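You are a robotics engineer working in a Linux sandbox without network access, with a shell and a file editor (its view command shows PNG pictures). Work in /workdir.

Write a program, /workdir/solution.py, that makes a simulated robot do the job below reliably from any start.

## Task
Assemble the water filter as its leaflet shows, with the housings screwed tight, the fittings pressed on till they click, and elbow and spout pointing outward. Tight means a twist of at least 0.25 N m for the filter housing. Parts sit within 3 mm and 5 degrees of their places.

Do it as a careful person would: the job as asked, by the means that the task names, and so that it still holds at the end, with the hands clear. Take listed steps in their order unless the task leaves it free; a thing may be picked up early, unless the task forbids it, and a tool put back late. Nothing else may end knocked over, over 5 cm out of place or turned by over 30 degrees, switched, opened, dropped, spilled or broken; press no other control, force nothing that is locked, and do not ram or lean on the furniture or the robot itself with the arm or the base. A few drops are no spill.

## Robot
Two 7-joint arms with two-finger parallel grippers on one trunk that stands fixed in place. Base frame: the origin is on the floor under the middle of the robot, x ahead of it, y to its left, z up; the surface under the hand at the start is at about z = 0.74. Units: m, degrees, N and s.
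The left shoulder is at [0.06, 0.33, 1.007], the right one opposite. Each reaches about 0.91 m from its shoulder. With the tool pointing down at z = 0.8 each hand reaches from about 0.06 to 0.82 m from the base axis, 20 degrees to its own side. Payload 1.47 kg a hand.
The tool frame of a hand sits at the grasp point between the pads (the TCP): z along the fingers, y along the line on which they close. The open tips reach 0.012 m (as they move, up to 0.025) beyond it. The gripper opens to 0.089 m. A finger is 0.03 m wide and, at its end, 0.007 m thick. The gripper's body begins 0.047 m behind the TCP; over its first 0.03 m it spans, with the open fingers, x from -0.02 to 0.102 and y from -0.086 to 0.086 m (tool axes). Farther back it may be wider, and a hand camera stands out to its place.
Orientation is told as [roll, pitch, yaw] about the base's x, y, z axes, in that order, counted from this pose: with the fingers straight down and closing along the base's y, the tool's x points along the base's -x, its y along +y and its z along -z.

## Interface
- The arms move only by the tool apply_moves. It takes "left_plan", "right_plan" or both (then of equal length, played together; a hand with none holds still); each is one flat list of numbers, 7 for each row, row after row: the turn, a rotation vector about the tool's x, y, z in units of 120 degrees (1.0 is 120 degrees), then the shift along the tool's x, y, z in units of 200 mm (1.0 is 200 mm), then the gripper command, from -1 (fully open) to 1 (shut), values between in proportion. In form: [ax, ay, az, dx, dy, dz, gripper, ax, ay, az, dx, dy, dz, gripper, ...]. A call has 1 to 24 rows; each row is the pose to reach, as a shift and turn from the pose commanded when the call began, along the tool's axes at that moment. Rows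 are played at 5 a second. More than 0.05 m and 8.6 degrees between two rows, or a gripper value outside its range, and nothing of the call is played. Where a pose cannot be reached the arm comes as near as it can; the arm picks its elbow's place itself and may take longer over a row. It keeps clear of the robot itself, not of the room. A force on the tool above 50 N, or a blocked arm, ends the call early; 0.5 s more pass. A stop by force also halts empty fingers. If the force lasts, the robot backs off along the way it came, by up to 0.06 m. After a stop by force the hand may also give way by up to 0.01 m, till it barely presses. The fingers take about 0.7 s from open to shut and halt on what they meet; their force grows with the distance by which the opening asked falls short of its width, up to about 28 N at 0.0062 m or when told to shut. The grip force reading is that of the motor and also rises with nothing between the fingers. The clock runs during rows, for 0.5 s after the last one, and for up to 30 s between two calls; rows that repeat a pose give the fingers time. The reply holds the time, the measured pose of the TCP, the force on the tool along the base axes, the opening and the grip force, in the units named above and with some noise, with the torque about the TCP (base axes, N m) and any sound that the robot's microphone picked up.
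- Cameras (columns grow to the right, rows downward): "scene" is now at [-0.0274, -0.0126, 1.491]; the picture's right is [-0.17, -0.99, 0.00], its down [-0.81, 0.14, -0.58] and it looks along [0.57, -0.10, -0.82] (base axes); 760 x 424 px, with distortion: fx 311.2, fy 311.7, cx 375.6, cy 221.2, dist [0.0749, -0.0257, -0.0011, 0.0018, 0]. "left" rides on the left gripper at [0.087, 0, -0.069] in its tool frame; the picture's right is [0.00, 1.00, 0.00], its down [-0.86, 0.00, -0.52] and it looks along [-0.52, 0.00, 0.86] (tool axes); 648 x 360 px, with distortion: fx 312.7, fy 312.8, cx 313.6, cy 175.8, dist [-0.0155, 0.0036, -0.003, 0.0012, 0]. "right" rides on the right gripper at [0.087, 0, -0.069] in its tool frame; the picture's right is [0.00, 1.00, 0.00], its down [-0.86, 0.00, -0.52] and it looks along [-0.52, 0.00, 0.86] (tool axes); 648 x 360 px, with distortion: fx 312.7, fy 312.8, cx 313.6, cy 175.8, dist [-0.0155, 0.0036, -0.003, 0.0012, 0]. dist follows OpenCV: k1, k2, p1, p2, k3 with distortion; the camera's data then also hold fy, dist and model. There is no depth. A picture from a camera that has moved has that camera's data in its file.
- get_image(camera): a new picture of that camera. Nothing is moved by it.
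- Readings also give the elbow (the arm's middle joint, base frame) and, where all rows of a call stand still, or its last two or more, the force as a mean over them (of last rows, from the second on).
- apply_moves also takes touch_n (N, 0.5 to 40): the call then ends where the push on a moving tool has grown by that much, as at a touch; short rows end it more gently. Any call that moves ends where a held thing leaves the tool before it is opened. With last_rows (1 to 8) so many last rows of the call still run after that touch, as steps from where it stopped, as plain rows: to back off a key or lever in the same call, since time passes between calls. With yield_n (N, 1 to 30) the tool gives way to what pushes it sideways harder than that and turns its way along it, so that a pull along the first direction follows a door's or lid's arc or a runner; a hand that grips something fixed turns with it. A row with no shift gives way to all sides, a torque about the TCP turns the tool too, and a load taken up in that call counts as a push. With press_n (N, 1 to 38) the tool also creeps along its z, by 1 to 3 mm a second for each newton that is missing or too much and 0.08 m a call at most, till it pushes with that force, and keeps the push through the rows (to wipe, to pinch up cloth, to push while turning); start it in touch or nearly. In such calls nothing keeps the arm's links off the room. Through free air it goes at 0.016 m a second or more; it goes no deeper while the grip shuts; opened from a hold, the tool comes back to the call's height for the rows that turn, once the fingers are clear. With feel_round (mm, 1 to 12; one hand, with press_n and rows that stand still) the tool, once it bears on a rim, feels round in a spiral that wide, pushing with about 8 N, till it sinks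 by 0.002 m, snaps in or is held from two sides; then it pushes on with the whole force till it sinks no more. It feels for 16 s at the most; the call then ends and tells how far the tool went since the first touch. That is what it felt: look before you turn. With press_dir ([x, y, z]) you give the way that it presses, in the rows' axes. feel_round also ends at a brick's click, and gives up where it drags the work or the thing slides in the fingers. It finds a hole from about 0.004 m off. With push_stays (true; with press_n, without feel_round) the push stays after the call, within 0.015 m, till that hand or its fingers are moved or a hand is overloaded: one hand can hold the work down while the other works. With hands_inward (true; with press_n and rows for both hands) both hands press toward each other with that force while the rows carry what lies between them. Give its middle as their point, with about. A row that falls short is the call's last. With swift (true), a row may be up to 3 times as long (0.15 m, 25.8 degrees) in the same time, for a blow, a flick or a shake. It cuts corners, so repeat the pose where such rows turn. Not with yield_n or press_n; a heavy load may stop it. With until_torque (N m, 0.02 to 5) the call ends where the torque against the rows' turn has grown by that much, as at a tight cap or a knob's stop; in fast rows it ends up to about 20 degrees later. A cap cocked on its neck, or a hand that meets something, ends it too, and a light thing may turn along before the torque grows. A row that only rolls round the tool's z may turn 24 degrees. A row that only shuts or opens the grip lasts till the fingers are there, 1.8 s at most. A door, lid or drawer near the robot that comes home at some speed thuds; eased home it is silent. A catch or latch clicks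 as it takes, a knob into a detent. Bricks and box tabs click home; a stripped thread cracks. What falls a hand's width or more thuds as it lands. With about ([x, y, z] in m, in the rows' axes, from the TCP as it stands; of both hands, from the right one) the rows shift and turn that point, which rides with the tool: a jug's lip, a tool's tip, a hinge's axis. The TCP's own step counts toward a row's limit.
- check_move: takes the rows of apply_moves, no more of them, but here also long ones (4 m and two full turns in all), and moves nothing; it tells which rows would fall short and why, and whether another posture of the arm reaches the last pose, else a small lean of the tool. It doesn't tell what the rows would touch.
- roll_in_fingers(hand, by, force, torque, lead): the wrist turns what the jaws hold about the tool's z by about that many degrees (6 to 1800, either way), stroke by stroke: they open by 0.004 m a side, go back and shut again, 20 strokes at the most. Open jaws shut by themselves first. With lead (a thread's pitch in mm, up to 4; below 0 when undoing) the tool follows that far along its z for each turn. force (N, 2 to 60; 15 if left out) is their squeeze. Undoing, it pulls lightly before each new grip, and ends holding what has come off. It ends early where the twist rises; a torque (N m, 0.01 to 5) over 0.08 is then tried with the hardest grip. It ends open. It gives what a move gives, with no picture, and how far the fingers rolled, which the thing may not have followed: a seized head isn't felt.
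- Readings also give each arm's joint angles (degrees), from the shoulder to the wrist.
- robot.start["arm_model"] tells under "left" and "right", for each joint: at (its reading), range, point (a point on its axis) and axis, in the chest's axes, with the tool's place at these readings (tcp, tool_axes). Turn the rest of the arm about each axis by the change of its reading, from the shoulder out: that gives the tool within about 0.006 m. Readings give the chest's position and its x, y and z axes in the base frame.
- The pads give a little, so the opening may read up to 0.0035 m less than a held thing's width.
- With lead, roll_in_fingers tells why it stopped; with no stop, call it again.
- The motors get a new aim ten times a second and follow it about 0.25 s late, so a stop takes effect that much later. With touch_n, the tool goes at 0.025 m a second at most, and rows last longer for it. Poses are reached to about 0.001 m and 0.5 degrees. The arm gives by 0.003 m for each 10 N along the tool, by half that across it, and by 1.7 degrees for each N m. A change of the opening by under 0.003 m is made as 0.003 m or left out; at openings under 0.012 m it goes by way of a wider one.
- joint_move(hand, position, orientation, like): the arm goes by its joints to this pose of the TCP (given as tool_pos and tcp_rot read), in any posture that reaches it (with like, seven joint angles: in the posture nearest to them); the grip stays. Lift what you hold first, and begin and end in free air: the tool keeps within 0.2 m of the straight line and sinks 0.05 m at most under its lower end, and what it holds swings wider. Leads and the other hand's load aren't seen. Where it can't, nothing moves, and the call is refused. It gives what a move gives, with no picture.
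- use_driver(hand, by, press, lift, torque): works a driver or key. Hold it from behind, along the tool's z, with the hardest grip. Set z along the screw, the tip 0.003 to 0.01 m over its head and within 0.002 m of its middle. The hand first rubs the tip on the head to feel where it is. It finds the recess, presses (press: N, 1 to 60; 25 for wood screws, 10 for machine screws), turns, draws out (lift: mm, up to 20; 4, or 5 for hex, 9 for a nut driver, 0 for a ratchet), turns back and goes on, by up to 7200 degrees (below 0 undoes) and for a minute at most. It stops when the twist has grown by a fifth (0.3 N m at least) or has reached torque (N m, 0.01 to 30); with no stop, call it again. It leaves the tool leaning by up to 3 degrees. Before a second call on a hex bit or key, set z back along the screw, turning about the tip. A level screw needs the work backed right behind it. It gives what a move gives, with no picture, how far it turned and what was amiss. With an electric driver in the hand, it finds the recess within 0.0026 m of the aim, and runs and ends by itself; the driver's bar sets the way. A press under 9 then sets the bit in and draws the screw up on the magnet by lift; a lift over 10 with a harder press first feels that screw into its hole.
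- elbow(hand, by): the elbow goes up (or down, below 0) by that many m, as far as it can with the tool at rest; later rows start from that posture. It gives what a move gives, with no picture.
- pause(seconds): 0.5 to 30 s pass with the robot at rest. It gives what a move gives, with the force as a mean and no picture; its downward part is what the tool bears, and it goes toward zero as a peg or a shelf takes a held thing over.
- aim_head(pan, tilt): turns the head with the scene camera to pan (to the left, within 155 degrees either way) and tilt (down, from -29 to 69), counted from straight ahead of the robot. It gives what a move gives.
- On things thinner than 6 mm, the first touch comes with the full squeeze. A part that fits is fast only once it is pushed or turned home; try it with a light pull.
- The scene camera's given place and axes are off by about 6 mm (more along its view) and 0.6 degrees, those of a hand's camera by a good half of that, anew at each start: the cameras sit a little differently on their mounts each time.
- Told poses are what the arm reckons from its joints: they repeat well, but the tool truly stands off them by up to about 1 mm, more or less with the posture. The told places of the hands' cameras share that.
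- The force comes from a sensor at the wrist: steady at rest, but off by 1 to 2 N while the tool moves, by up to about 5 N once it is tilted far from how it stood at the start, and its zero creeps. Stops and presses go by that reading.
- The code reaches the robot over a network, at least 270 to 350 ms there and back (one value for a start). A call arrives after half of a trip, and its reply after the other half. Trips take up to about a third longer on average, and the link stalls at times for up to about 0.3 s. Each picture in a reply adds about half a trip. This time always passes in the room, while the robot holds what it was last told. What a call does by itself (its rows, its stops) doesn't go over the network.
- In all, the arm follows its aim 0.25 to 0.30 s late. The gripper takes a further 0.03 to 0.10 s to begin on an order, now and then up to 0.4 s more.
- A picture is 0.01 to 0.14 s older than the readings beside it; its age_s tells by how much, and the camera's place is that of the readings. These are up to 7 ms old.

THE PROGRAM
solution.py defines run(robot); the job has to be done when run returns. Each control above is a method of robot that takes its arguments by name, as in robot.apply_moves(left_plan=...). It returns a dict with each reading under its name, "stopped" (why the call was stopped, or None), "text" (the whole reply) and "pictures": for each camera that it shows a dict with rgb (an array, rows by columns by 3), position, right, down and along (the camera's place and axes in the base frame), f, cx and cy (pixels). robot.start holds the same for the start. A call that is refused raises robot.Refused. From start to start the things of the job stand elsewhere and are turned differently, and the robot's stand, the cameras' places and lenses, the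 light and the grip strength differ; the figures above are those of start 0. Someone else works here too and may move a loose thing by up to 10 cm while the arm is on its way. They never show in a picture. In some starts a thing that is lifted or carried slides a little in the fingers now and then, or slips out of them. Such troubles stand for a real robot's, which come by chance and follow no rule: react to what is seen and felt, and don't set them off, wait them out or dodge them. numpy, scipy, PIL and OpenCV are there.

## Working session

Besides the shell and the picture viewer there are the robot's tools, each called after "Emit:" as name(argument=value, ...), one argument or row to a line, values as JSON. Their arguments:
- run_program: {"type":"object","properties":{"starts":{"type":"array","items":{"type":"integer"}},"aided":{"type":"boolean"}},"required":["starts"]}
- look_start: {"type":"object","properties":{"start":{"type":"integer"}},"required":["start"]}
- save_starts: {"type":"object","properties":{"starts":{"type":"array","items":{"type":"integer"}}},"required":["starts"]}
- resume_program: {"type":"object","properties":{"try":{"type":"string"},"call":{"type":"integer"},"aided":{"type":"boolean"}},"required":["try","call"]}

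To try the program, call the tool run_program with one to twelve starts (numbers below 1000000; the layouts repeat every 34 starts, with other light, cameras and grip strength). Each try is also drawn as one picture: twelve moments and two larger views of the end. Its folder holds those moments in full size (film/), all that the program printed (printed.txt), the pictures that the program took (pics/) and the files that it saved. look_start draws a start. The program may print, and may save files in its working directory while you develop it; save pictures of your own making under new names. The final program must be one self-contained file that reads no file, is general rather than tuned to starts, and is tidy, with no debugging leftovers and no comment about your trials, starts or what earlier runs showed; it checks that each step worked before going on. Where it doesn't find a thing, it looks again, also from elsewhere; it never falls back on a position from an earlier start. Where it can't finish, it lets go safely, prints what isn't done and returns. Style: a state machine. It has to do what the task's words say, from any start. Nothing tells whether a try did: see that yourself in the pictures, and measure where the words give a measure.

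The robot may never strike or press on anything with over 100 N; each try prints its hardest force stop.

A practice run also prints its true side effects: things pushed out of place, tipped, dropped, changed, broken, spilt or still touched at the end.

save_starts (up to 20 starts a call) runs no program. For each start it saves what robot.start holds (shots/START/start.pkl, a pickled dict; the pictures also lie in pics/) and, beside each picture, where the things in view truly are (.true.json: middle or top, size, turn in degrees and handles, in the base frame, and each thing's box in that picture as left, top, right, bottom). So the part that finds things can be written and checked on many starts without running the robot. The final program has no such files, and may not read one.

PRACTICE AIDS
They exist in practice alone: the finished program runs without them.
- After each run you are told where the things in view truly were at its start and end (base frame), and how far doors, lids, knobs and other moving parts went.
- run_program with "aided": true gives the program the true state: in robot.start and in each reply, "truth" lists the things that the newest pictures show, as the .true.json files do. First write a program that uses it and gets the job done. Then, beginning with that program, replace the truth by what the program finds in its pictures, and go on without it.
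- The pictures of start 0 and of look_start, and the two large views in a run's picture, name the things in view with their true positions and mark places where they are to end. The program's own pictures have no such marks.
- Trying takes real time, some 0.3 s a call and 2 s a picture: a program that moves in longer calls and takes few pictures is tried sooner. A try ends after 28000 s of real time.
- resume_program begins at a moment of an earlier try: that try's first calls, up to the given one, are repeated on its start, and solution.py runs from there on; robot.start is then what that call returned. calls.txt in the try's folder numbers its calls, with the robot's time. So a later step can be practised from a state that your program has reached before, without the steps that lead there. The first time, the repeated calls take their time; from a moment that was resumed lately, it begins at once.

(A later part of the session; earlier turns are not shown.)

Emit:
run_program(
  starts=[104,83,80,85,86,89,90,91,92,93,94,95],
  aided=true,
)

```text
start 104: the program ran to its end; ended at 1683 s after 792 calls; force stops 0; side effects: none; picture: runs/026_start104/film.png
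truly, at the start (base frame, m): filter base middle [0.672, 0.004, 0.771], turned -2.0 degrees; sealing ring middle [0.62, 0.392, 0.758], turned -90.0 degrees; sediment cartridge middle [0.795, 0.305, 0.798], turned -90.0 degrees; cartridge plug middle [0.705, 0.375, 0.765], turned -90.0 degrees; sealing ring middle [0.62, 0.305, 0.758], turned -90.0 degrees; carbon cartridge middle [0.748, 0.218, 0.798], turned 167.0 degrees; cartridge plug middle [0.705, 0.305, 0.765], turned -90.0 degrees; sealing ring middle [0.62, 0.218, 0.758], turned -90.0 degrees; resin cartridge middle [0.577, 0.139, 0.79], turned 42.0 degrees; cartridge plug middle [0.695, 0.44, 0.755], turned -156.0 degrees; filter housing middle [0.846, -0.194, 0.775], turned 0.0 degrees; filter housing middle [0.726, -0.232, 0.776], turned 90.0 degrees; filter housing middle [0.612, -0.466, 0.768], turned -17.0 degrees; inlet elbow middle [0.838, -0.123, 0.749], turned 172.0 degrees; pressure gauge middle [0.643, -0.286, 0.765], turned -108.0 degrees; flow knob middle [0.551, -0.294, 0.752], turned 147.0 degrees
truly, at the end (base frame, m): filter base middle [0.671, 0.005, 0.771], turned -3.0 degrees; sealing ring middle [0.586, 0.041, 0.778], turned -102.0 degrees; sediment cartridge middle [0.586, 0.041, 0.826], turned -60.0 degrees; cartridge plug middle [0.673, 0.037, 0.879], turned 116.0 degrees; sealing ring middle [0.672, 0.037, 0.778], turned -75.0 degrees; carbon cartridge middle [0.673, 0.038, 0.826], turned 142.0 degrees; cartridge plug middle [0.76, 0.034, 0.879], turned -79.0 degrees; sealing ring middle [0.76, 0.033, 0.778], turned -121.0 degrees; resin cartridge middle [0.76, 0.033, 0.826], turned 100.0 degrees; cartridge plug middle [0.587, 0.041, 0.879], turned -163.0 degrees; filter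 housing middle [0.673, 0.037, 0.843], turned -88.0 degrees; filter housing middle [0.586, 0.041, 0.843], turned 125.0 degrees; filter housing middle [0.76, 0.033, 0.843], turned -133.0 degrees; inlet elbow middle [0.552, -0.039, 0.792], turned -3.0 degrees; pressure gauge middle [0.629, -0.043, 0.793], turned -79.0 degrees; flow knob middle [0.704, -0.046, 0.788], turned 86.0 degrees
0 mishaps; ['The filter is assembled.'] (elbow yaw -180) real 2792 s, sim 1683 s

start 83: the program ran to its end; ended at 1439 s after 676 calls; force stops 0; side effects: none; picture: runs/026_start83/film.png
truly, at the start (base frame, m): filter base middle [0.499, -0.119, 0.771], turned -91.0 degrees; sealing ring middle [0.412, 0.296, 0.758], turned -92.0 degrees; sediment cartridge middle [0.552, 0.197, 0.798], turned 18.0 degrees; cartridge plug middle [0.465, 0.195, 0.762], turned 157.0 degrees; sealing ring middle [0.41, 0.209, 0.758], turned -92.0 degrees; carbon cartridge middle [0.358, -0.053, 0.79], turned -77.0 degrees; cartridge plug middle [0.611, 0.267, 0.763], turned 91.0 degrees; sealing ring middle [0.408, 0.122, 0.758], turned -92.0 degrees; resin cartridge middle [0.618, 0.041, 0.79], turned -21.0 degrees; cartridge plug middle [0.337, 0.165, 0.755], turned -140.0 degrees; filter housing middle [0.369, -0.243, 0.768], turned 62.0 degrees; filter housing middle [0.59, -0.427, 0.776], turned -143.0 degrees; filter housing middle [0.541, -0.545, 0.772], turned -89.0 degrees; inlet elbow middle [0.329, -0.118, 0.749], turned -132.0 degrees; pressure gauge middle [0.53, -0.353, 0.765], turned 13.0 degrees; flow knob middle [0.332, -0.404, 0.752], turned -75.0 degrees
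truly, at the end (base frame, m): filter base middle [0.498, -0.118, 0.771], turned -91.0 degrees; sealing ring middle [0.529, -0.206, 0.778], turned 89.0 degrees; sediment cartridge middle [0.532, -0.033, 0.826], turned 11.0 degrees; cartridge plug middle [0.531, -0.119, 0.879], turned 151.0 degrees; sealing ring middle [0.53, -0.119, 0.778], turned -145.0 degrees; carbon cartridge middle [0.53, -0.119, 0.826], turned -114.0 degrees; cartridge plug middle [0.529, -0.206, 0.879], turned -5.0 degrees; sealing ring middle [0.531, -0.032, 0.778], turned -127.0 degrees; resin cartridge middle [0.529, -0.206, 0.826], turned 2.0 degrees; cartridge plug middle [0.532, -0.033, 0.879], turned -139.0 degrees; filter housing middle [0.532, -0.032, 0.843], turned 123.0 degrees; filter housing middle [0.53, -0.119, 0.843], turned 158.0 degrees; filter housing middle [0.529, -0.206, 0.843], turned -62.0 degrees; inlet elbow middle [0.45, -0.001, 0.792], turned -90.0 degrees; pressure gauge middle [0.449, -0.078, 0.793], turned 145.0 degrees; flow knob middle [0.447, -0.153, 0.788], turned 57.0 degrees
2 mishaps; ['The filter is assembled.'] (elbow yaw -179) real 2314 s, sim 1438 s

start 80: the program ran to its end; ended at 1674 s after 758 calls; force stops 0; side effects: none; picture: runs/026_start80/film.png
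truly, at the start (base frame, m): filter base middle [0.636, -0.036, 0.771], turned -1.0 degrees; sealing ring middle [0.522, 0.396, 0.758], turned -93.0 degrees; sediment cartridge middle [0.691, 0.299, 0.798], turned -93.0 degrees; cartridge plug middle [0.605, 0.374, 0.765], turned -93.0 degrees; sealing ring middle [0.516, 0.309, 0.758], turned -93.0 degrees; carbon cartridge middle [0.804, 0.42, 0.79], turned 57.0 degrees; cartridge plug middle [0.601, 0.304, 0.765], turned -93.0 degrees; sealing ring middle [0.511, 0.222, 0.758], turned -93.0 degrees; resin cartridge middle [0.718, 0.399, 0.798], turned 149.0 degrees; cartridge plug middle [0.437, -0.03, 0.755], turned -99.0 degrees; filter housing middle [0.651, -0.185, 0.776], turned 162.0 degrees; filter housing middle [0.553, -0.318, 0.776], turned -152.0 degrees; filter housing middle [0.685, -0.446, 0.773], turned -92.0 degrees; inlet elbow middle [0.525, 0.144, 0.749], turned -152.0 degrees; pressure gauge middle [0.548, -0.234, 0.765], turned 90.0 degrees; flow knob middle [0.455, -0.163, 0.752], turned -51.0 degrees
truly, at the end (base frame, m): filter base middle [0.635, -0.035, 0.771], turned -1.0 degrees; sealing ring middle [0.548, -0.001, 0.778], turned -101.0 degrees; sediment cartridge middle [0.548, -0.002, 0.826], turned -143.0 degrees; cartridge plug middle [0.548, -0.001, 0.879], turned -138.0 degrees; sealing ring middle [0.636, -0.003, 0.778], turned 178.0 degrees; carbon cartridge middle [0.636, -0.003, 0.826], turned 3.0 degrees; cartridge plug middle [0.636, -0.003, 0.879], turned -153.0 degrees; sealing ring middle [0.722, -0.004, 0.778], turned -88.0 degrees; resin cartridge middle [0.723, -0.004, 0.826], turned 132.0 degrees; cartridge plug middle [0.723, -0.004, 0.879], turned 13.0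 degrees; filter housing middle [0.722, -0.004, 0.843], turned -131.0 degrees; filter housing middle [0.635, -0.003, 0.843], turned -174.0 degrees; filter housing middle [0.548, -0.002, 0.843], turned 126.0 degrees; inlet elbow middle [0.517, -0.084, 0.792], turned -1.0 degrees; pressure gauge middle [0.594, -0.084, 0.793], turned 72.0 degrees; flow knob middle [0.669, -0.085, 0.788], turned -47.0 degrees
0 mishaps; ['The filter is assembled.'] (elbow yaw -180) real 2694 s, sim 1673 s

start 85: the program ran to its end; ended at 1703 s after 812 calls; force stops 0; side effects: none; picture: runs/026_start85/film.png
truly, at the start (base frame, m): filter base middle [0.61, 0.04, 0.771], turned -1.0 degrees; sealing ring middle [0.586, 0.43, 0.758], turned -88.0 degrees; sediment cartridge middle [0.742, 0.356, 0.798], turned 68.0 degrees; cartridge plug middle [0.671, 0.415, 0.765], turned -88.0 degrees; sealing ring middle [0.589, 0.343, 0.758], turned -88.0 degrees; carbon cartridge middle [0.66, 0.557, 0.79], turned -90.0 degrees; cartridge plug middle [0.707, 0.291, 0.762], turned 166.0 degrees; sealing ring middle [0.591, 0.256, 0.758], turned -88.0 degrees; resin cartridge middle [0.89, 0.504, 0.79], turned -73.0 degrees; cartridge plug middle [0.528, 0.16, 0.755], turned 168.0 degrees; filter housing middle [0.71, -0.43, 0.768], turned -94.0 degrees; filter housing middle [0.732, -0.25, 0.776], turned 93.0 degrees; filter housing middle [0.779, -0.062, 0.768], turned 96.0 degrees; inlet elbow middle [0.491, -0.261, 0.749], turned 97.0 degrees; pressure gauge middle [0.596, -0.22, 0.765], turned 66.0 degrees; flow knob middle [0.595, -0.083, 0.752], turned -13.0 degrees
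truly, at the end (base frame, m): filter base middle [0.609, 0.042, 0.771], turned -1.0 degrees; sealing ring middle [0.523, 0.075, 0.778], turned -159.0 degrees; sediment cartridge middle [0.522, 0.075, 0.826], turned -4.0 degrees; cartridge plug middle [0.609, 0.074, 0.879], turned -146.0 degrees; sealing ring middle [0.61, 0.073, 0.778], turned -97.0 degrees; carbon cartridge middle [0.61, 0.073, 0.826], turned -100.0 degrees; cartridge plug middle [0.522, 0.075, 0.879], turned -174.0 degrees; sealing ring middle [0.696, 0.073, 0.778], turned -95.0 degrees; resin cartridge middle [0.696, 0.073, 0.826], turned -142.0 degrees; cartridge plug middle [0.696, 0.074, 0.879], turned -159.0 degrees; filter housing middle [0.697, 0.073, 0.843], turned -153.0 degrees; filter housing middle [0.61, 0.074, 0.843], turned -99.0 degrees; filter housing middle [0.523, 0.075, 0.843], turned 147.0 degrees; inlet elbow middle [0.492, -0.007, 0.792], turned -1.0 degrees; pressure gauge middle [0.569, -0.008, 0.793], turned 49.0 degrees; flow knob middle [0.644, -0.008, 0.788], turned 38.0 degrees
1 mishaps; ['The filter is assembled.'] (elbow yaw -180) real 2751 s, sim 1703 s

start 86: the program ran to its end; ended at 1453 s after 679 calls; force stops 0; side effects: none; picture: runs/026_start86/film.png
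truly, at the start (base frame, m): filter base middle [0.484, 0.005, 0.771], turned -100.0 degrees; sealing ring middle [0.42, 0.392, 0.758], turned -90.0 degrees; sediment cartridge middle [0.567, 0.305, 0.798], turned -13.0 degrees; cartridge plug middle [0.505, 0.375, 0.765], turned -90.0 degrees; sealing ring middle [0.42, 0.305, 0.758], turned -90.0 degrees; carbon cartridge middle [0.335, 0.125, 0.79], turned 46.0 degrees; cartridge plug middle [0.505, 0.305, 0.765], turned -90.0 degrees; sealing ring middle [0.42, 0.218, 0.758], turned -90.0 degrees; resin cartridge middle [0.639, 0.072, 0.79], turned 34.0 degrees; cartridge plug middle [0.401, 0.463, 0.755], turned 31.0 degrees; filter housing middle [0.629, -0.194, 0.775], turned 60.0 degrees; filter housing middle [0.6, -0.295, 0.81], turned -90.0 degrees; filter housing middle [0.507, -0.564, 0.768], turned 55.0 degrees; inlet elbow middle [0.628, -0.017, 0.749], turned 105.0 degrees; pressure gauge middle [0.407, -0.312, 0.765], turned -173.0 degrees; flow knob middle [0.374, -0.467, 0.752], turned -79.0 degrees
truly, at the end (base frame, m): filter base middle [0.483, 0.003, 0.771], turned -101.0 degrees; sealing ring middle [0.498, -0.089, 0.778], turned -119.0 degrees; sediment cartridge middle [0.531, 0.082, 0.826], turned -63.0 degrees; cartridge plug middle [0.532, 0.082, 0.879], turned -103.0 degrees; sealing ring middle [0.531, 0.082, 0.778], turned -79.0 degrees; carbon cartridge middle [0.515, -0.003, 0.826], turned 42.0 degrees; cartridge plug middle [0.515, -0.003, 0.879], turned -143.0 degrees; sealing ring middle [0.515, -0.003, 0.778], turned -69.0 degrees; resin cartridge middle [0.498, -0.088, 0.826], turned 0.0 degrees; cartridge plug middle [0.498, -0.088, 0.879], turned 20.0 degrees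; filter housing middle [0.498, -0.089, 0.843], turned -65.0 degrees; filter housing middle [0.514, -0.003, 0.843], turned -38.0 degrees; filter housing middle [0.531, 0.082, 0.843], turned -128.0 degrees; inlet elbow middle [0.456, 0.127, 0.792], turned -101.0 degrees; pressure gauge middle [0.441, 0.052, 0.793], turned -104.0 degrees; flow knob middle [0.427, -0.022, 0.788], turned 9.0 degrees
0 mishaps; ['The filter is assembled.'] (elbow yaw -180) real 2433 s, sim 1452 s

start 89: the program ran to its end; ended at 1473 s after 691 calls; force stops 0; side effects: none; picture: runs/026_start89/film.png
truly, at the start (base frame, m): filter base middle [0.566, 0.016, 0.771], turned -91.0 degrees; sealing ring middle [0.47, 0.392, 0.758], turned -90.0 degrees; sediment cartridge middle [0.645, 0.305, 0.798], turned -90.0 degrees; cartridge plug middle [0.555, 0.375, 0.765], turned -90.0 degrees; sealing ring middle [0.47, 0.305, 0.758], turned -90.0 degrees; carbon cartridge middle [0.413, 0.111, 0.79], turned 23.0 degrees; cartridge plug middle [0.555, 0.305, 0.765], turned -90.0 degrees; sealing ring middle [0.47, 0.218, 0.758], turned -90.0 degrees; resin cartridge middle [0.542, 0.5, 0.758], turned -179.0 degrees; cartridge plug middle [0.659, 0.232, 0.763], turned 94.0 degrees; filter housing middle [0.441, -0.392, 0.775], turned -123.0 degrees; filter housing middle [0.561, -0.237, 0.776], turned -12.0 degrees; filter housing middle [0.666, -0.442, 0.772], turned -91.0 degrees; inlet elbow middle [0.525, -0.471, 0.749], turned 94.0 degrees; pressure gauge middle [0.478, -0.263, 0.765], turned 51.0 degrees; flow knob middle [0.359, -0.279, 0.752], turned -47.0 degrees
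truly, at the end (base frame, m): filter base middle [0.566, 0.014, 0.771], turned -91.0 degrees; sealing ring middle [0.599, 0.101, 0.778], turned -150.0 degrees; sediment cartridge middle [0.6, 0.101, 0.826], turned -94.0 degrees; cartridge plug middle [0.6, 0.101, 0.879], turned -97.0 degrees; sealing ring middle [0.597, -0.073, 0.778], turned 161.0 degrees; carbon cartridge middle [0.599, 0.014, 0.826], turned 75.0 degrees; cartridge plug middle [0.598, -0.072, 0.879], turned -89.0 degrees; sealing ring middle [0.598, 0.014, 0.778], turned -150.0 degrees; resin cartridge middle [0.598, -0.072, 0.826], turned -177.0 degrees; cartridge plug middle [0.599, 0.015, 0.879], turned 67.0 degrees; filter housing middle [0.598, -0.073, 0.843], turned -177.0 degrees; filter housing middle [0.598, 0.014, 0.843], turned 152.0 degrees; filter housing middle [0.599, 0.101, 0.843], turned 159.0 degrees; inlet elbow middle [0.518, 0.132, 0.792], turned -91.0 degrees; pressure gauge middle [0.517, 0.055, 0.793], turned 54.0 degrees; flow knob middle [0.516, -0.02, 0.788], turned 109.0 degrees
0 mishaps; ['The filter is assembled.'] (elbow yaw -180) real 2523 s, sim 1473 s

start 90: the program ran to its end; ended at 1872 s after 842 calls; force stops 0; side effects: none; picture: runs/026_start90/film.png
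truly, at the start (base frame, m): filter base middle [0.52, 0.005, 0.771], turned -90.0 degrees; sealing ring middle [0.434, 0.383, 0.758], turned -88.0 degrees; sediment cartridge middle [0.576, 0.288, 0.798], turned -5.0 degrees; cartridge plug middle [0.604, 0.368, 0.763], turned -175.0 degrees; sealing ring middle [0.438, 0.296, 0.758], turned -88.0 degrees; carbon cartridge middle [0.652, 0.051, 0.79], turned 104.0 degrees; cartridge plug middle [0.523, 0.3, 0.765], turned -88.0 degrees; sealing ring middle [0.441, 0.209, 0.758], turned -88.0 degrees; resin cartridge middle [0.47, 0.502, 0.79], turned -143.0 degrees; cartridge plug middle [0.376, 0.259, 0.755], turned -167.0 degrees; filter housing middle [0.347, -0.152, 0.772], turned 107.0 degrees; filter housing middle [0.577, -0.308, 0.776], turned 4.0 degrees; filter housing middle [0.678, -0.407, 0.768], turned 38.0 degrees; inlet elbow middle [0.373, 0.057, 0.749], turned 168.0 degrees; pressure gauge middle [0.476, -0.25, 0.765], turned 61.0 degrees; flow knob middle [0.559, -0.454, 0.754], turned -167.0 degrees
truly, at the end (base frame, m): filter base middle [0.518, 0.005, 0.771], turned -91.0 degrees; sealing ring middle [0.551, 0.091, 0.778], turned -147.0 degrees; sediment cartridge middle [0.551, 0.091, 0.826], turned -33.0 degrees; cartridge plug middle [0.55, 0.092, 0.879], turned -176.0 degrees; sealing ring middle [0.549, -0.083, 0.778], turned -179.0 degrees; carbon cartridge middle [0.55, 0.004, 0.826], turned 108.0 degrees; cartridge plug middle [0.55, -0.082, 0.879], turned -170.0 degrees; sealing ring middle [0.55, 0.004, 0.778], turned -142.0 degrees; resin cartridge middle [0.549, -0.082, 0.826], turned 100.0 degrees; cartridge plug middle [0.55, 0.004, 0.879], turned 121.0 degrees;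 filter housing middle [0.55, 0.004, 0.843], turned 118.0 degrees; filter housing middle [0.551, 0.091, 0.843], turned 36.0 degrees; filter housing middle [0.549, -0.083, 0.843], turned 169.0 degrees; inlet elbow middle [0.373, 0.057, 0.749], turned 168.0 degrees; pressure gauge middle [0.476, -0.25, 0.765], turned 61.0 degrees; flow knob middle [0.58, -0.311, 0.76], turned -48.0 degrees
13 mishaps; ['Not done: gauge (stage 6), knob (stage 6'] gauge 297 knob 305 elbow 125 real 3331 s, sim 1872 s

start 91: the program ran to its end; ended at 1803 s after 815 calls; force stops 0; side effects: none; picture: runs/026_start91/film.png
truly, at the start (base frame, m): filter base middle [0.473, -0.035, 0.771], turned 0.0 degrees; sealing ring middle [0.424, 0.38, 0.758], turned -94.0 degrees; sediment cartridge middle [0.596, 0.24, 0.798], turned 113.0 degrees; cartridge plug middle [0.58, 0.336, 0.763], turned 68.0 degrees; sealing ring middle [0.418, 0.293, 0.758], turned -94.0 degrees; carbon cartridge middle [0.328, 0.315, 0.79], turned -172.0 degrees; cartridge plug middle [0.531, 0.255, 0.762], turned -134.0 degrees; sealing ring middle [0.412, 0.206, 0.758], turned -94.0 degrees; resin cartridge middle [0.686, 0.46, 0.79], turned 134.0 degrees; cartridge plug middle [0.392, 0.076, 0.755], turned 5.0 degrees; filter housing middle [0.68, -0.397, 0.768], turned 88.0 degrees; filter housing middle [0.583, -0.349, 0.776], turned -88.0 degrees; filter housing middle [0.458, -0.469, 0.768], turned 162.0 degrees; inlet elbow middle [0.336, -0.431, 0.749], turned 102.0 degrees; pressure gauge middle [0.484, -0.258, 0.765], turned -121.0 degrees; flow knob middle [0.34, -0.242, 0.752], turned -75.0 degrees
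truly, at the end (base frame, m): filter base middle [0.471, -0.034, 0.771], turned -1.0 degrees; sealing ring middle [0.385, 0.0, 0.778], turned -100.0 degrees; sediment cartridge middle [0.385, 0.0, 0.826], turned 54.0 degrees; cartridge plug middle [0.385, -0.001, 0.879], turned -9.0 degrees; sealing ring middle [0.472, -0.001, 0.778], turned -87.0 degrees; carbon cartridge middle [0.472, -0.001, 0.826], turned -148.0 degrees; cartridge plug middle [0.472, 0.0, 0.879], turned 150.0 degrees; sealing ring middle [0.56, -0.003, 0.778], turned -62.0 degrees; resin cartridge middle [0.559, -0.003, 0.826], turned 53.0 degrees; cartridge plug middle [0.559, -0.002, 0.879], turned 11.0 degrees; filter housing middle [0.472, -0.002, 0.843], turned -114.0 degrees; filter housing middle [0.559, -0.003, 0.843], turned -107.0 degrees; filter housing middle [0.385, 0.0, 0.843], turned -116.0 degrees; inlet elbow middle [0.354, -0.082, 0.792], turned 0.0 degrees; pressure gauge middle [0.431, -0.083, 0.793], turned 133.0 degrees; flow knob middle [0.506, -0.084, 0.788], turned -117.0 degrees
3 mishaps; ['The filter is assembled.'] (elbow yaw -179) real 2952 s, sim 1802 s

start 92: the program ran to its end; ended at 1708 s after 823 calls; force stops 0; side effects: none; picture: runs/026_start92/film.png
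truly, at the start (base frame, m): filter base middle [0.555, -0.104, 0.771], turned -91.0 degrees; sealing ring middle [0.42, 0.292, 0.758], turned -90.0 degrees; sediment cartridge middle [0.567, 0.207, 0.798], turned 167.0 degrees; cartridge plug middle [0.587, 0.146, 0.763], turned 19.0 degrees; sealing ring middle [0.42, 0.205, 0.758], turned -90.0 degrees; carbon cartridge middle [0.402, 0.378, 0.79], turned -23.0 degrees; cartridge plug middle [0.59, 0.274, 0.763], turned 64.0 degrees; sealing ring middle [0.42, 0.118, 0.758], turned -90.0 degrees; resin cartridge middle [0.495, 0.402, 0.79], turned -58.0 degrees; cartridge plug middle [0.376, 0.028, 0.755], turned -34.0 degrees; filter housing middle [0.387, -0.147, 0.768], turned -107.0 degrees; filter housing middle [0.596, -0.406, 0.776], turned 47.0 degrees; filter housing middle [0.335, -0.479, 0.768], turned -145.0 degrees; inlet elbow middle [0.346, -0.541, 0.749], turned -3.0 degrees; pressure gauge middle [0.486, -0.336, 0.765], turned 104.0 degrees; flow knob middle [0.552, -0.298, 0.76], turned -6.0 degrees
truly, at the end (base frame, m): filter base middle [0.556, -0.103, 0.771], turned -92.0 degrees; sealing ring middle [0.584, -0.191, 0.778], turned 170.0 degrees; sediment cartridge middle [0.592, -0.018, 0.826], turned 116.0 degrees; cartridge plug middle [0.588, -0.104, 0.879], turned 20.0 degrees; sealing ring middle [0.588, -0.105, 0.778], turned -94.0 degrees; carbon cartridge middle [0.588, -0.104, 0.826], turned -178.0 degrees; cartridge plug middle [0.585, -0.191, 0.879], turned -106.0 degrees; sealing ring middle [0.592, -0.017, 0.778], turned -123.0 degrees; resin cartridge middle [0.584, -0.191, 0.826], turned 7.0 degrees; cartridge plug middle [0.592, -0.018, 0.879], turned -23.0 degrees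; filter housing middle [0.592, -0.017, 0.843], turned -179.0 degrees; filter housing middle [0.584, -0.191, 0.843], turned -61.0 degrees; filter housing middle [0.588, -0.104, 0.843], turned -133.0 degrees; inlet elbow middle [0.511, 0.016, 0.792], turned -92.0 degrees; pressure gauge middle [0.508, -0.061, 0.793], turned 112.0 degrees; flow knob middle [0.505, -0.136, 0.788], turned 32.0 degrees
5 mishaps; ['The filter is assembled.'] (elbow yaw -180) real 2862 s, sim 1707 s

start 93: the program ran to its end; ended at 1828 s after 799 calls; force stops 0; side effects: none; picture: runs/026_start93/film.png
truly, at the start (base frame, m): filter base middle [0.605, 0.02, 0.771], turned -80.0 degrees; sealing ring middle [0.57, 0.392, 0.758], turned -90.0 degrees; sediment cartridge middle [0.755, 0.354, 0.798], turned 137.0 degrees; sealing ring middle [0.57, 0.305, 0.758], turned -90.0 degrees; carbon cartridge middle [0.79, 0.131, 0.758], turned -164.0 degrees; cartridge plug middle [0.734, 0.239, 0.763], turned -84.0 degrees; sealing ring middle [0.57, 0.218, 0.758], turned -90.0 degrees; resin cartridge middle [0.687, 0.54, 0.79], turned -64.0 degrees; cartridge plug middle [0.471, 0.077, 0.755], turned 105.0 degrees; filter housing middle [0.608, -0.186, 0.775], turned 100.0 degrees; filter housing middle [0.732, -0.294, 0.81], turned -90.0 degrees; filter housing middle [0.567, -0.577, 0.768], turned 15.0 degrees; inlet elbow middle [0.829, -0.47, 0.749], turned 128.0 degrees; pressure gauge middle [0.589, -0.329, 0.765], turned -80.0 degrees; flow knob middle [0.681, -0.221, 0.76], turned 122.0 degrees; filter spout middle [0.632, -0.335, 0.836], turned 90.0 degrees
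truly, at the end (base frame, m): filter base middle [0.603, 0.02, 0.771], turned -81.0 degrees; sealing ring middle [0.621, 0.111, 0.778], turned -102.0 degrees; sediment cartridge middle [0.622, 0.111, 0.826], turned 99.0 degrees; cartridge plug middle [0.621, 0.112, 0.879], turned -98.0 degrees; sealing ring middle [0.649, -0.061, 0.778], turned -170.0 degrees; carbon cartridge middle [0.634, 0.025, 0.826], turned -162.0 degrees; cartridge plug middle [0.648, -0.061, 0.879], turned -111.0 degrees; sealing ring middle [0.634, 0.025, 0.778], turned -100.0 degrees; resin cartridge middle [0.649, -0.061, 0.826], turned -156.0 degrees; cartridge plug middle [0.634, 0.025, 0.879], turned 104.0 degrees; filter housing middle [0.649, -0.061, 0.843], turned -136.0 degrees; filter housing middle [0.635, 0.025, 0.843], turned -61.0 degrees; filter housing middle [0.621, 0.111, 0.843], turned -120.0 degrees; inlet elbow middle [0.829, -0.47, 0.749], turned 128.0 degrees; pressure gauge middle [0.645, -0.331, 0.765], turned -109.0 degrees; flow knob middle [0.559, -0.022, 0.788], turned -149.0 degrees
1 mishaps; ['Not done: gauge (stage 6), elbow (stage '] gauge 396 elbow 667 real 2812 s, sim 1828 s

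start 94: the program ran to its end; ended at 1537 s after 733 calls; force stops 0; side effects: none; picture: runs/026_start94/film.png
truly, at the start (base frame, m): filter base middle [0.531, 0.007, 0.771], turned 54.0 degrees; sealing ring middle [0.47, 0.392, 0.758], turned -90.0 degrees; sediment cartridge middle [0.645, 0.305, 0.798], turned -90.0 degrees; cartridge plug middle [0.593, 0.362, 0.763], turned 5.0 degrees; sealing ring middle [0.47, 0.305, 0.758], turned -90.0 degrees; carbon cartridge middle [0.62, 0.215, 0.798], turned -72.0 degrees; cartridge plug middle [0.655, 0.361, 0.763], turned -52.0 degrees; sealing ring middle [0.47, 0.218, 0.758], turned -90.0 degrees; resin cartridge middle [0.408, 0.468, 0.79], turned 125.0 degrees; cartridge plug middle [0.583, 0.438, 0.755], turned -1.0 degrees; filter housing middle [0.65, -0.208, 0.81], turned -90.0 degrees; filter housing middle [0.639, -0.319, 0.776], turned -130.0 degrees; filter housing middle [0.748, -0.396, 0.772], turned 0.0 degrees; inlet elbow middle [0.52, -0.477, 0.749], turned 2.0 degrees; pressure gauge middle [0.457, -0.264, 0.765], turned 92.0 degrees; flow knob middle [0.59, -0.204, 0.76], turned -148.0 degrees
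truly, at the end (base frame, m): filter base middle [0.529, 0.006, 0.771], turned 55.0 degrees; sealing ring middle [0.453, -0.046, 0.778], turned -104.0 degrees; sediment cartridge middle [0.452, -0.046, 0.826], turned -95.0 degrees; cartridge plug middle [0.553, 0.096, 0.879], turned -4.0 degrees; sealing ring middle [0.502, 0.025, 0.778], turned -89.0 degrees; carbon cartridge middle [0.503, 0.025, 0.826], turned -118.0 degrees; cartridge plug middle [0.452, -0.046, 0.879], turned -54.0 degrees; sealing ring middle [0.552, 0.096, 0.778], turned -70.0 degrees; resin cartridge middle [0.553, 0.096, 0.826], turned 41.0 degrees; cartridge plug middle [0.503, 0.025, 0.879], turned -5.0 degrees; filter housing middle [0.553, 0.096, 0.843], turned -44.0 degrees; filter housing middle [0.502, 0.025, 0.843], turned -76.0 degrees; filter housing middle [0.452, -0.046, 0.843], turned -51.0 degrees; inlet elbow middle [0.502, -0.119, 0.792], turned 57.0 degrees; pressure gauge middle [0.546, -0.055, 0.793], turned 68.0 degrees; flow knob middle [0.59, 0.006, 0.788], turned -114.0 degrees
3 mishaps; ['The filter is assembled.'] (elbow yaw -178) real 2589 s, sim 1536 s

start 95: the program ran to its end; ended at 1785 s after 845 calls; force stops 0; side effects: none; picture: runs/026_start95/film.png
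truly, at the start (base frame, m): filter base middle [0.61, 0.05, 0.771], turned -100.0 degrees; sealing ring middle [0.52, 0.442, 0.758], turned -90.0 degrees; sediment cartridge middle [0.695, 0.355, 0.798], turned -90.0 degrees; cartridge plug middle [0.605, 0.425, 0.765], turned -90.0 degrees; sealing ring middle [0.52, 0.355, 0.758], turned -90.0 degrees; carbon cartridge middle [0.643, 0.543, 0.79], turned -110.0 degrees; cartridge plug middle [0.714, 0.419, 0.763], turned -82.0 degrees; sealing ring middle [0.52, 0.268, 0.758], turned -90.0 degrees; resin cartridge middle [0.702, 0.275, 0.798], turned -5.0 degrees; cartridge plug middle [0.554, 0.526, 0.755], turned 169.0 degrees; filter housing middle [0.608, -0.43, 0.768], turned -124.0 degrees; filter housing middle [0.739, -0.25, 0.775], turned -14.0 degrees; filter housing middle [0.683, -0.37, 0.775], turned -87.0 degrees; inlet elbow middle [0.76, -0.013, 0.749], turned -97.0 degrees; pressure gauge middle [0.619, -0.194, 0.765], turned 80.0 degrees; flow knob middle [0.445, -0.134, 0.752], turned -44.0 degrees
truly, at the end (base frame, m): filter base middle [0.606, 0.051, 0.771], turned -101.0 degrees; sealing ring middle [0.654, 0.13, 0.778], turned -145.0 degrees; sediment cartridge middle [0.654, 0.13, 0.826], turned -104.0 degrees; cartridge plug middle [0.638, 0.045, 0.879], turned -95.0 degrees; sealing ring middle [0.621, -0.04, 0.778], turned -179.0 degrees; carbon cartridge middle [0.637, 0.045, 0.826], turned -121.0 degrees; cartridge plug middle [0.62, -0.04, 0.879], turned -152.0 degrees; sealing ring middle [0.637, 0.045, 0.778], turned -154.0 degrees; resin cartridge middle [0.62, -0.04, 0.826], turned -4.0 degrees; cartridge plug middle [0.655, 0.13, 0.879], turned 164.0 degrees; filter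 housing middle [0.637, 0.045, 0.843], turned 146.0 degrees; filter housing middle [0.654, 0.131, 0.843], turned -156.0 degrees; filter housing middle [0.62, -0.04, 0.843], turned -164.0 degrees; inlet elbow middle [0.58, 0.176, 0.792], turned -102.0 degrees; pressure gauge middle [0.565, 0.1, 0.793], turned -8.0 degrees; flow knob middle [0.55, 0.027, 0.788], turned 5.0 degrees
4 mishaps; ['The filter is assembled.'] (elbow yaw 179) real 2790 s, sim 1784 s
```

```bash
cd /workdir; grep -l leant runs/026*/trace.txt; for s in 83 85 91 92 94 95; do echo "== $s"; grep -h "While in" runs/026_start$s/trace.txt | cut -c1-100; done; echo; grep -nE "^==|While|find|give_up|cpu|hunt" runs/026_start93/trace.txt | tail -32 | cut -c1-170; echo;  grep -nE "^==|While|find|give_up|cpu" runs/026_start90/trace.txt | cut -c1-170
```

```text
== 83
While in 'grasp': the fingers closed to 0 mm on the gauge
While in 'reach': things near the gauge are not where they were
== 85
While in 'check': the sediment is not seen where it was put
== 91
While in 'carry': the held thing left the tool
While in 'align': the spout has shifted in the fingers
While in 'press': the held thing left the tool
== 92
While in 'align': the housing met something over its seat
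While in 'align': the housing met something over its seat
While in 'align': the housing met something over its seat
While in 'align': the housing met something over its seat
While in 'check': the elbow is not seen where it was put
== 94
While in 'align': the housing met something over its seat
While in 'grasp': the fingers closed to 0 mm on the knob
While in 'reach': things near the knob are not where they were
== 95
While in 'reach': things near the housing are not where they were
While in 'insert': the housing stops -8 mm over its place
While in 'reach': things near the gauge are not where they were
While in 'grasp': the held thing left the tool

462:  1580 s call 718 snap 193 hunt missing ['gauge']
463:     find gauge False [ 645 -343  768  636 -343  757 1039 -516  754] sup 0.14 match -0.01 
464:     cpu 8 s
466:  1611 s call 727 snap 195 hunt missing ['gauge']
467:     find gauge False [ 645 -343  768 1004  178  760] sup 0.25 match -0.00 
468:     cpu 6 s
470:  1634 s call 736 snap 197 hunt missing ['gauge']
471:     find gauge False [ 645 -343  768 1004  178  760] sup 0.25 match -0.00 
472:     cpu 6 s
474:  1634 s call 736 snap 199 hunt missing ['gauge']
475:     find gauge False [ 642 -339  758 1001  174  758  636 -343  757] sup 0.15 match 0.14 
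476:     cpu 7 s
478:  1661 s call 745 snap 201 hunt missing ['gauge']
479:     find gauge False [ 644 -332  777] sup 0.27 match 0.05 
480:     cpu 7 s
482:  1683 s call 754 snap 203 hunt missing ['gauge']
483:     find gauge False [1012 -468  753  643 -331  777] sup 0.27 match 0.22 
484:     cpu 7 s
487:  1702 s call 763 snap 206 hunt missing ['gauge']
488:     find gauge False [1012 -468  753  643 -331  777] sup 0.27 match 0.22 
489:     cpu 7 s
491:  1702 s call 763 snap 208 hunt missing ['gauge']
492:     find gauge False [ 648 -323  761  643 -332  764] sup 0.25 match 0.07 
493:     cpu 9 s
495:  1735 s call 773 snap 210 hunt missing ['gauge']
496:     find gauge False [ 644 -332  764  641 -342  756] sup 0.73 match 0.50 
497:     cpu 10 s
499:  1768 s call 786 snap 212 hunt missing ['gauge']
501:     find gauge True [ 643.9 -332.3  745. ] sup 0.80 match 0.51 truth-est [ 1.1  1.3 20. ] tilt 180/1
503:     cpu 43 s
504:  1795 s call 796 snap 214 give_up missing []
507:VERDICT gauge 396 elbow 667 ['T1096/0.55', 'T1105/0.63', 'T1095/0.58', 'give_up']

2:     cpu 61 s
4:== left ring step 1 cost 3.4 lean 0/0 w9 at [441.  209.4 758.7] tilt 0
25:== left ring step 2 cost 3.5 lean 0/0 w9 at [437.4 296.1 758.7] tilt 0
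46:== left ring step 0 cost 3.6 lean 0/0 w9 at [433.7 383.1 758.7] tilt 0
68:== left carbon step 4 cost 0.8 lean 0/0 w38 at [651.4  51.4 790. ] tilt 0
86:== left resin step 5 cost 0.9 lean 0/0 w38 at [469.6 501.7 790. ] tilt 0
105:== left sediment step 3 cost 0.8 lean 0/0 w38 at [575.9 287.8 798. ] tilt 0
130:== left plug step 7 cost 3.7 lean 0/0 w16 at [375.9 258.5 755. ] tilt 0
148:== left plug step 8 cost 2.1 lean 0/0 w16 at [522.1 299.6 765. ] tilt 0
167:== left plug step 6 cost 2.0 lean 0/0 w16 at [603.2 367.9 763. ] tilt 0
194:     cpu 12 s
195:== right housing step 10 cost 5.6 lean 26/60 w52 at [ 344.8 -150.4  774.7] tilt 86
247:     cpu 6 s
248:== right housing step 11 cost 6.2 lean 14/75 w52 at [ 679.4 -405.4  768.3] tilt 89
295:== left housing step 9 cost 7.7 lean 32/60 w52 at [ 578.9 -307.4  776.7] tilt 89
305:While in 'align': the housing has shifted in the fingers
309:== left housing step 9 cost 4.2 lean -/74 w52 at [549.6  84.7 975.5] tilt 15
315:While in 'align': the housing met something over its seat
319:== left housing ASIDE [509.  563.7 768. ] tilt 90 cost 0.4 lean -/15 w52 at [551.6  91.8 974.5] tilt 1
334:== left housing step 9 cost 4.0 lean 60/30 w56 at [537.3 509.8 767.9] tilt 90
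337:While in 'reach': things near the housing are not where they were
344:== left housing step 9 cost 4.3 lean 60/30 w56 at [533.7 514.7 768.4] tilt 90
389:     cpu 22 s
390:== right knob ASIDE [ 514.  -500.3  753.7] tilt 90 cost 1.1 lean 2/0 w28 at [ 558.5 -452.3  756.5] tilt 92
403:== right knob step 13 cost 7.7 lean 30/60 w28 at [ 520.5 -488.7  753.7] tilt 90
420:While in 'insert': the knob stops 15 mm over its place
424:== right knob step 13 cost 3.8 lean -/61 w28 at [465.8 -28.7 807.4] tilt 0
437:While in 'insert': the knob stops 15 mm over its place
441:== right knob ASIDE [ 520.  -490.   740.1] tilt 0 cost 3.2 lean -/61 w28 at [465.8 -28.7 807. ] tilt 0
454:== right knob step 13 cost 1.9 lean 0/0 w28 at [ 520.  -490.4  752.1] tilt 0
470:While in 'insert': the knob stops 14 mm over its place
474:== right knob step 13 cost 0.5 lean -/0 w28 at [467.3 -28.1 808.4] tilt 0
485:While in 'insert': the knob stops 14 mm over its place
489:== right knob ASIDE [ 580.  -310.   748.1] tilt 0 cost 0.3 lean -/0 w28 at [467.5 -28.4 809.2] tilt 0
502:== right knob step 13 cost 1.7 lean 0/0 w28 at [ 579.3 -310.3  760. ] tilt 0
517:While in 'insert': the knob stops 12 mm over its place
521:== right knob step 13 cost 0.4 lean -/0 w28 at [466.8 -28.5 808.4] tilt 0
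532:While in 'insert': the knob stops 12 mm over its place
536:== right knob ASIDE [ 580.  -310.   748.1] tilt 0 cost 0.3 lean -/0 w28 at [466.5 -28.4 808.3] tilt 0
550:== right knob step 13 cost 1.7 lean 0/0 w28 at [ 578.9 -311.1  760. ] tilt 0
565:While in 'insert': the knob stops 12 mm over its place
569:== right knob step 13 cost 0.4 lean -/0 w28 at [466.9 -29.  808.6] tilt 0
582:While in 'insert': the knob stops 13 mm over its place
586:== right knob ASIDE [ 580.  -310.   748.1] tilt 0 cost 0.4 lean -/2 w28 at [467.3 -29.  808.9] tilt 0
599:== right knob step 13 cost 1.7 lean 0/0 w28 at [ 579.2 -310.4  760. ] tilt 0
614:While in 'insert': the knob stops 12 mm over its place
618:== right knob step 13 cost 0.5 lean -/0 w28 at [467.7 -28.6 808.3] tilt 0
629:While in 'insert': the knob stops 13 mm over its place
633:== right knob ASIDE [ 580.  -310.   748.1] tilt 0 cost 0.7 lean -/2 w28 at [466.7 -29.4 809.7] tilt 1
```

```bash
cd /workdir && grep -E "XXX|NOROUTE|Error|Trace" /tmp/t3.txt | sed 's/ +*\( \|$\)/ /g' | cut -c1-700; wc -l /tmp/t3.txt
```

```text
64 ring:l3.3/0/0 ring:l3.2/0/0 ring:l3.2/0/0 resi:l0.9/0/0 carb:l1.0/0/0 sedi:XXX + plug:l2.6/0/0 + plug:l3.8/14/15 + plug:l4.4/38/0 + hous:r6.2/13/74[1.1/0/180] ++ hous:r6.2/14/74[1.1/0/180] + >>hous:r1.8/10/15^89(25s) ++ hous:r4.8/59/30[1.0/0/180] ++ knob:r3.3/14/14 gaug:r1.9/0/0 ++ >>elbo:r5.6/5/0^89(40s) ++ >>elbo:r7.0/59/30^0(20s) elbo:l2.8/14/14(5s) spou:r1.2/0/0 125s
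66 ring:r3.2/0/0 ring:l3.3/0/0 ring:l3.4/0/0 + sedi:l1.2/14/14 + carb:l4.2/44/45 resi:l0.9/0/0 plug:r2.1/0/0 plug:l2.7/0/0 plug:l2.2/0/0 room20 hous:r5.6/43/45[1.1/0/180](6s) + hous:r4.2/59/30[1.1/0/180] hous:XXX ++ gaug:r1.6/0/0 ++ knob:r3.1/14/14 ++ >>elbo:r7.8/30/59^0(18s) elbo:l1.9/14/14 spou:r1.0/0/0 50s
59 ring:l3.2/0/0 ring:l3.6/0/0 ring:l3.1/0/0 + carb:l4.9/45/45 ++ resi:l1.2/14/14 + sedi:l1.3/15/14 + plug:l2.1/0/0 + plug:l3.9/15/14 + plug:l2.0/0/0 hous:r5.7/29/59[1.1/0/180] + hous:r1.3/14/14[1.1/0/180](5s) + >>hous:r19.0/40/59^0(14s) ++ hous:r1.8/14/14[1.1/0/180] ++ knob:r1.8/0/0 + gaug:r2.7/29/30 spou:r1.5/0/0 elbo:XXX 36s
15 /tmp/t3.txt
```

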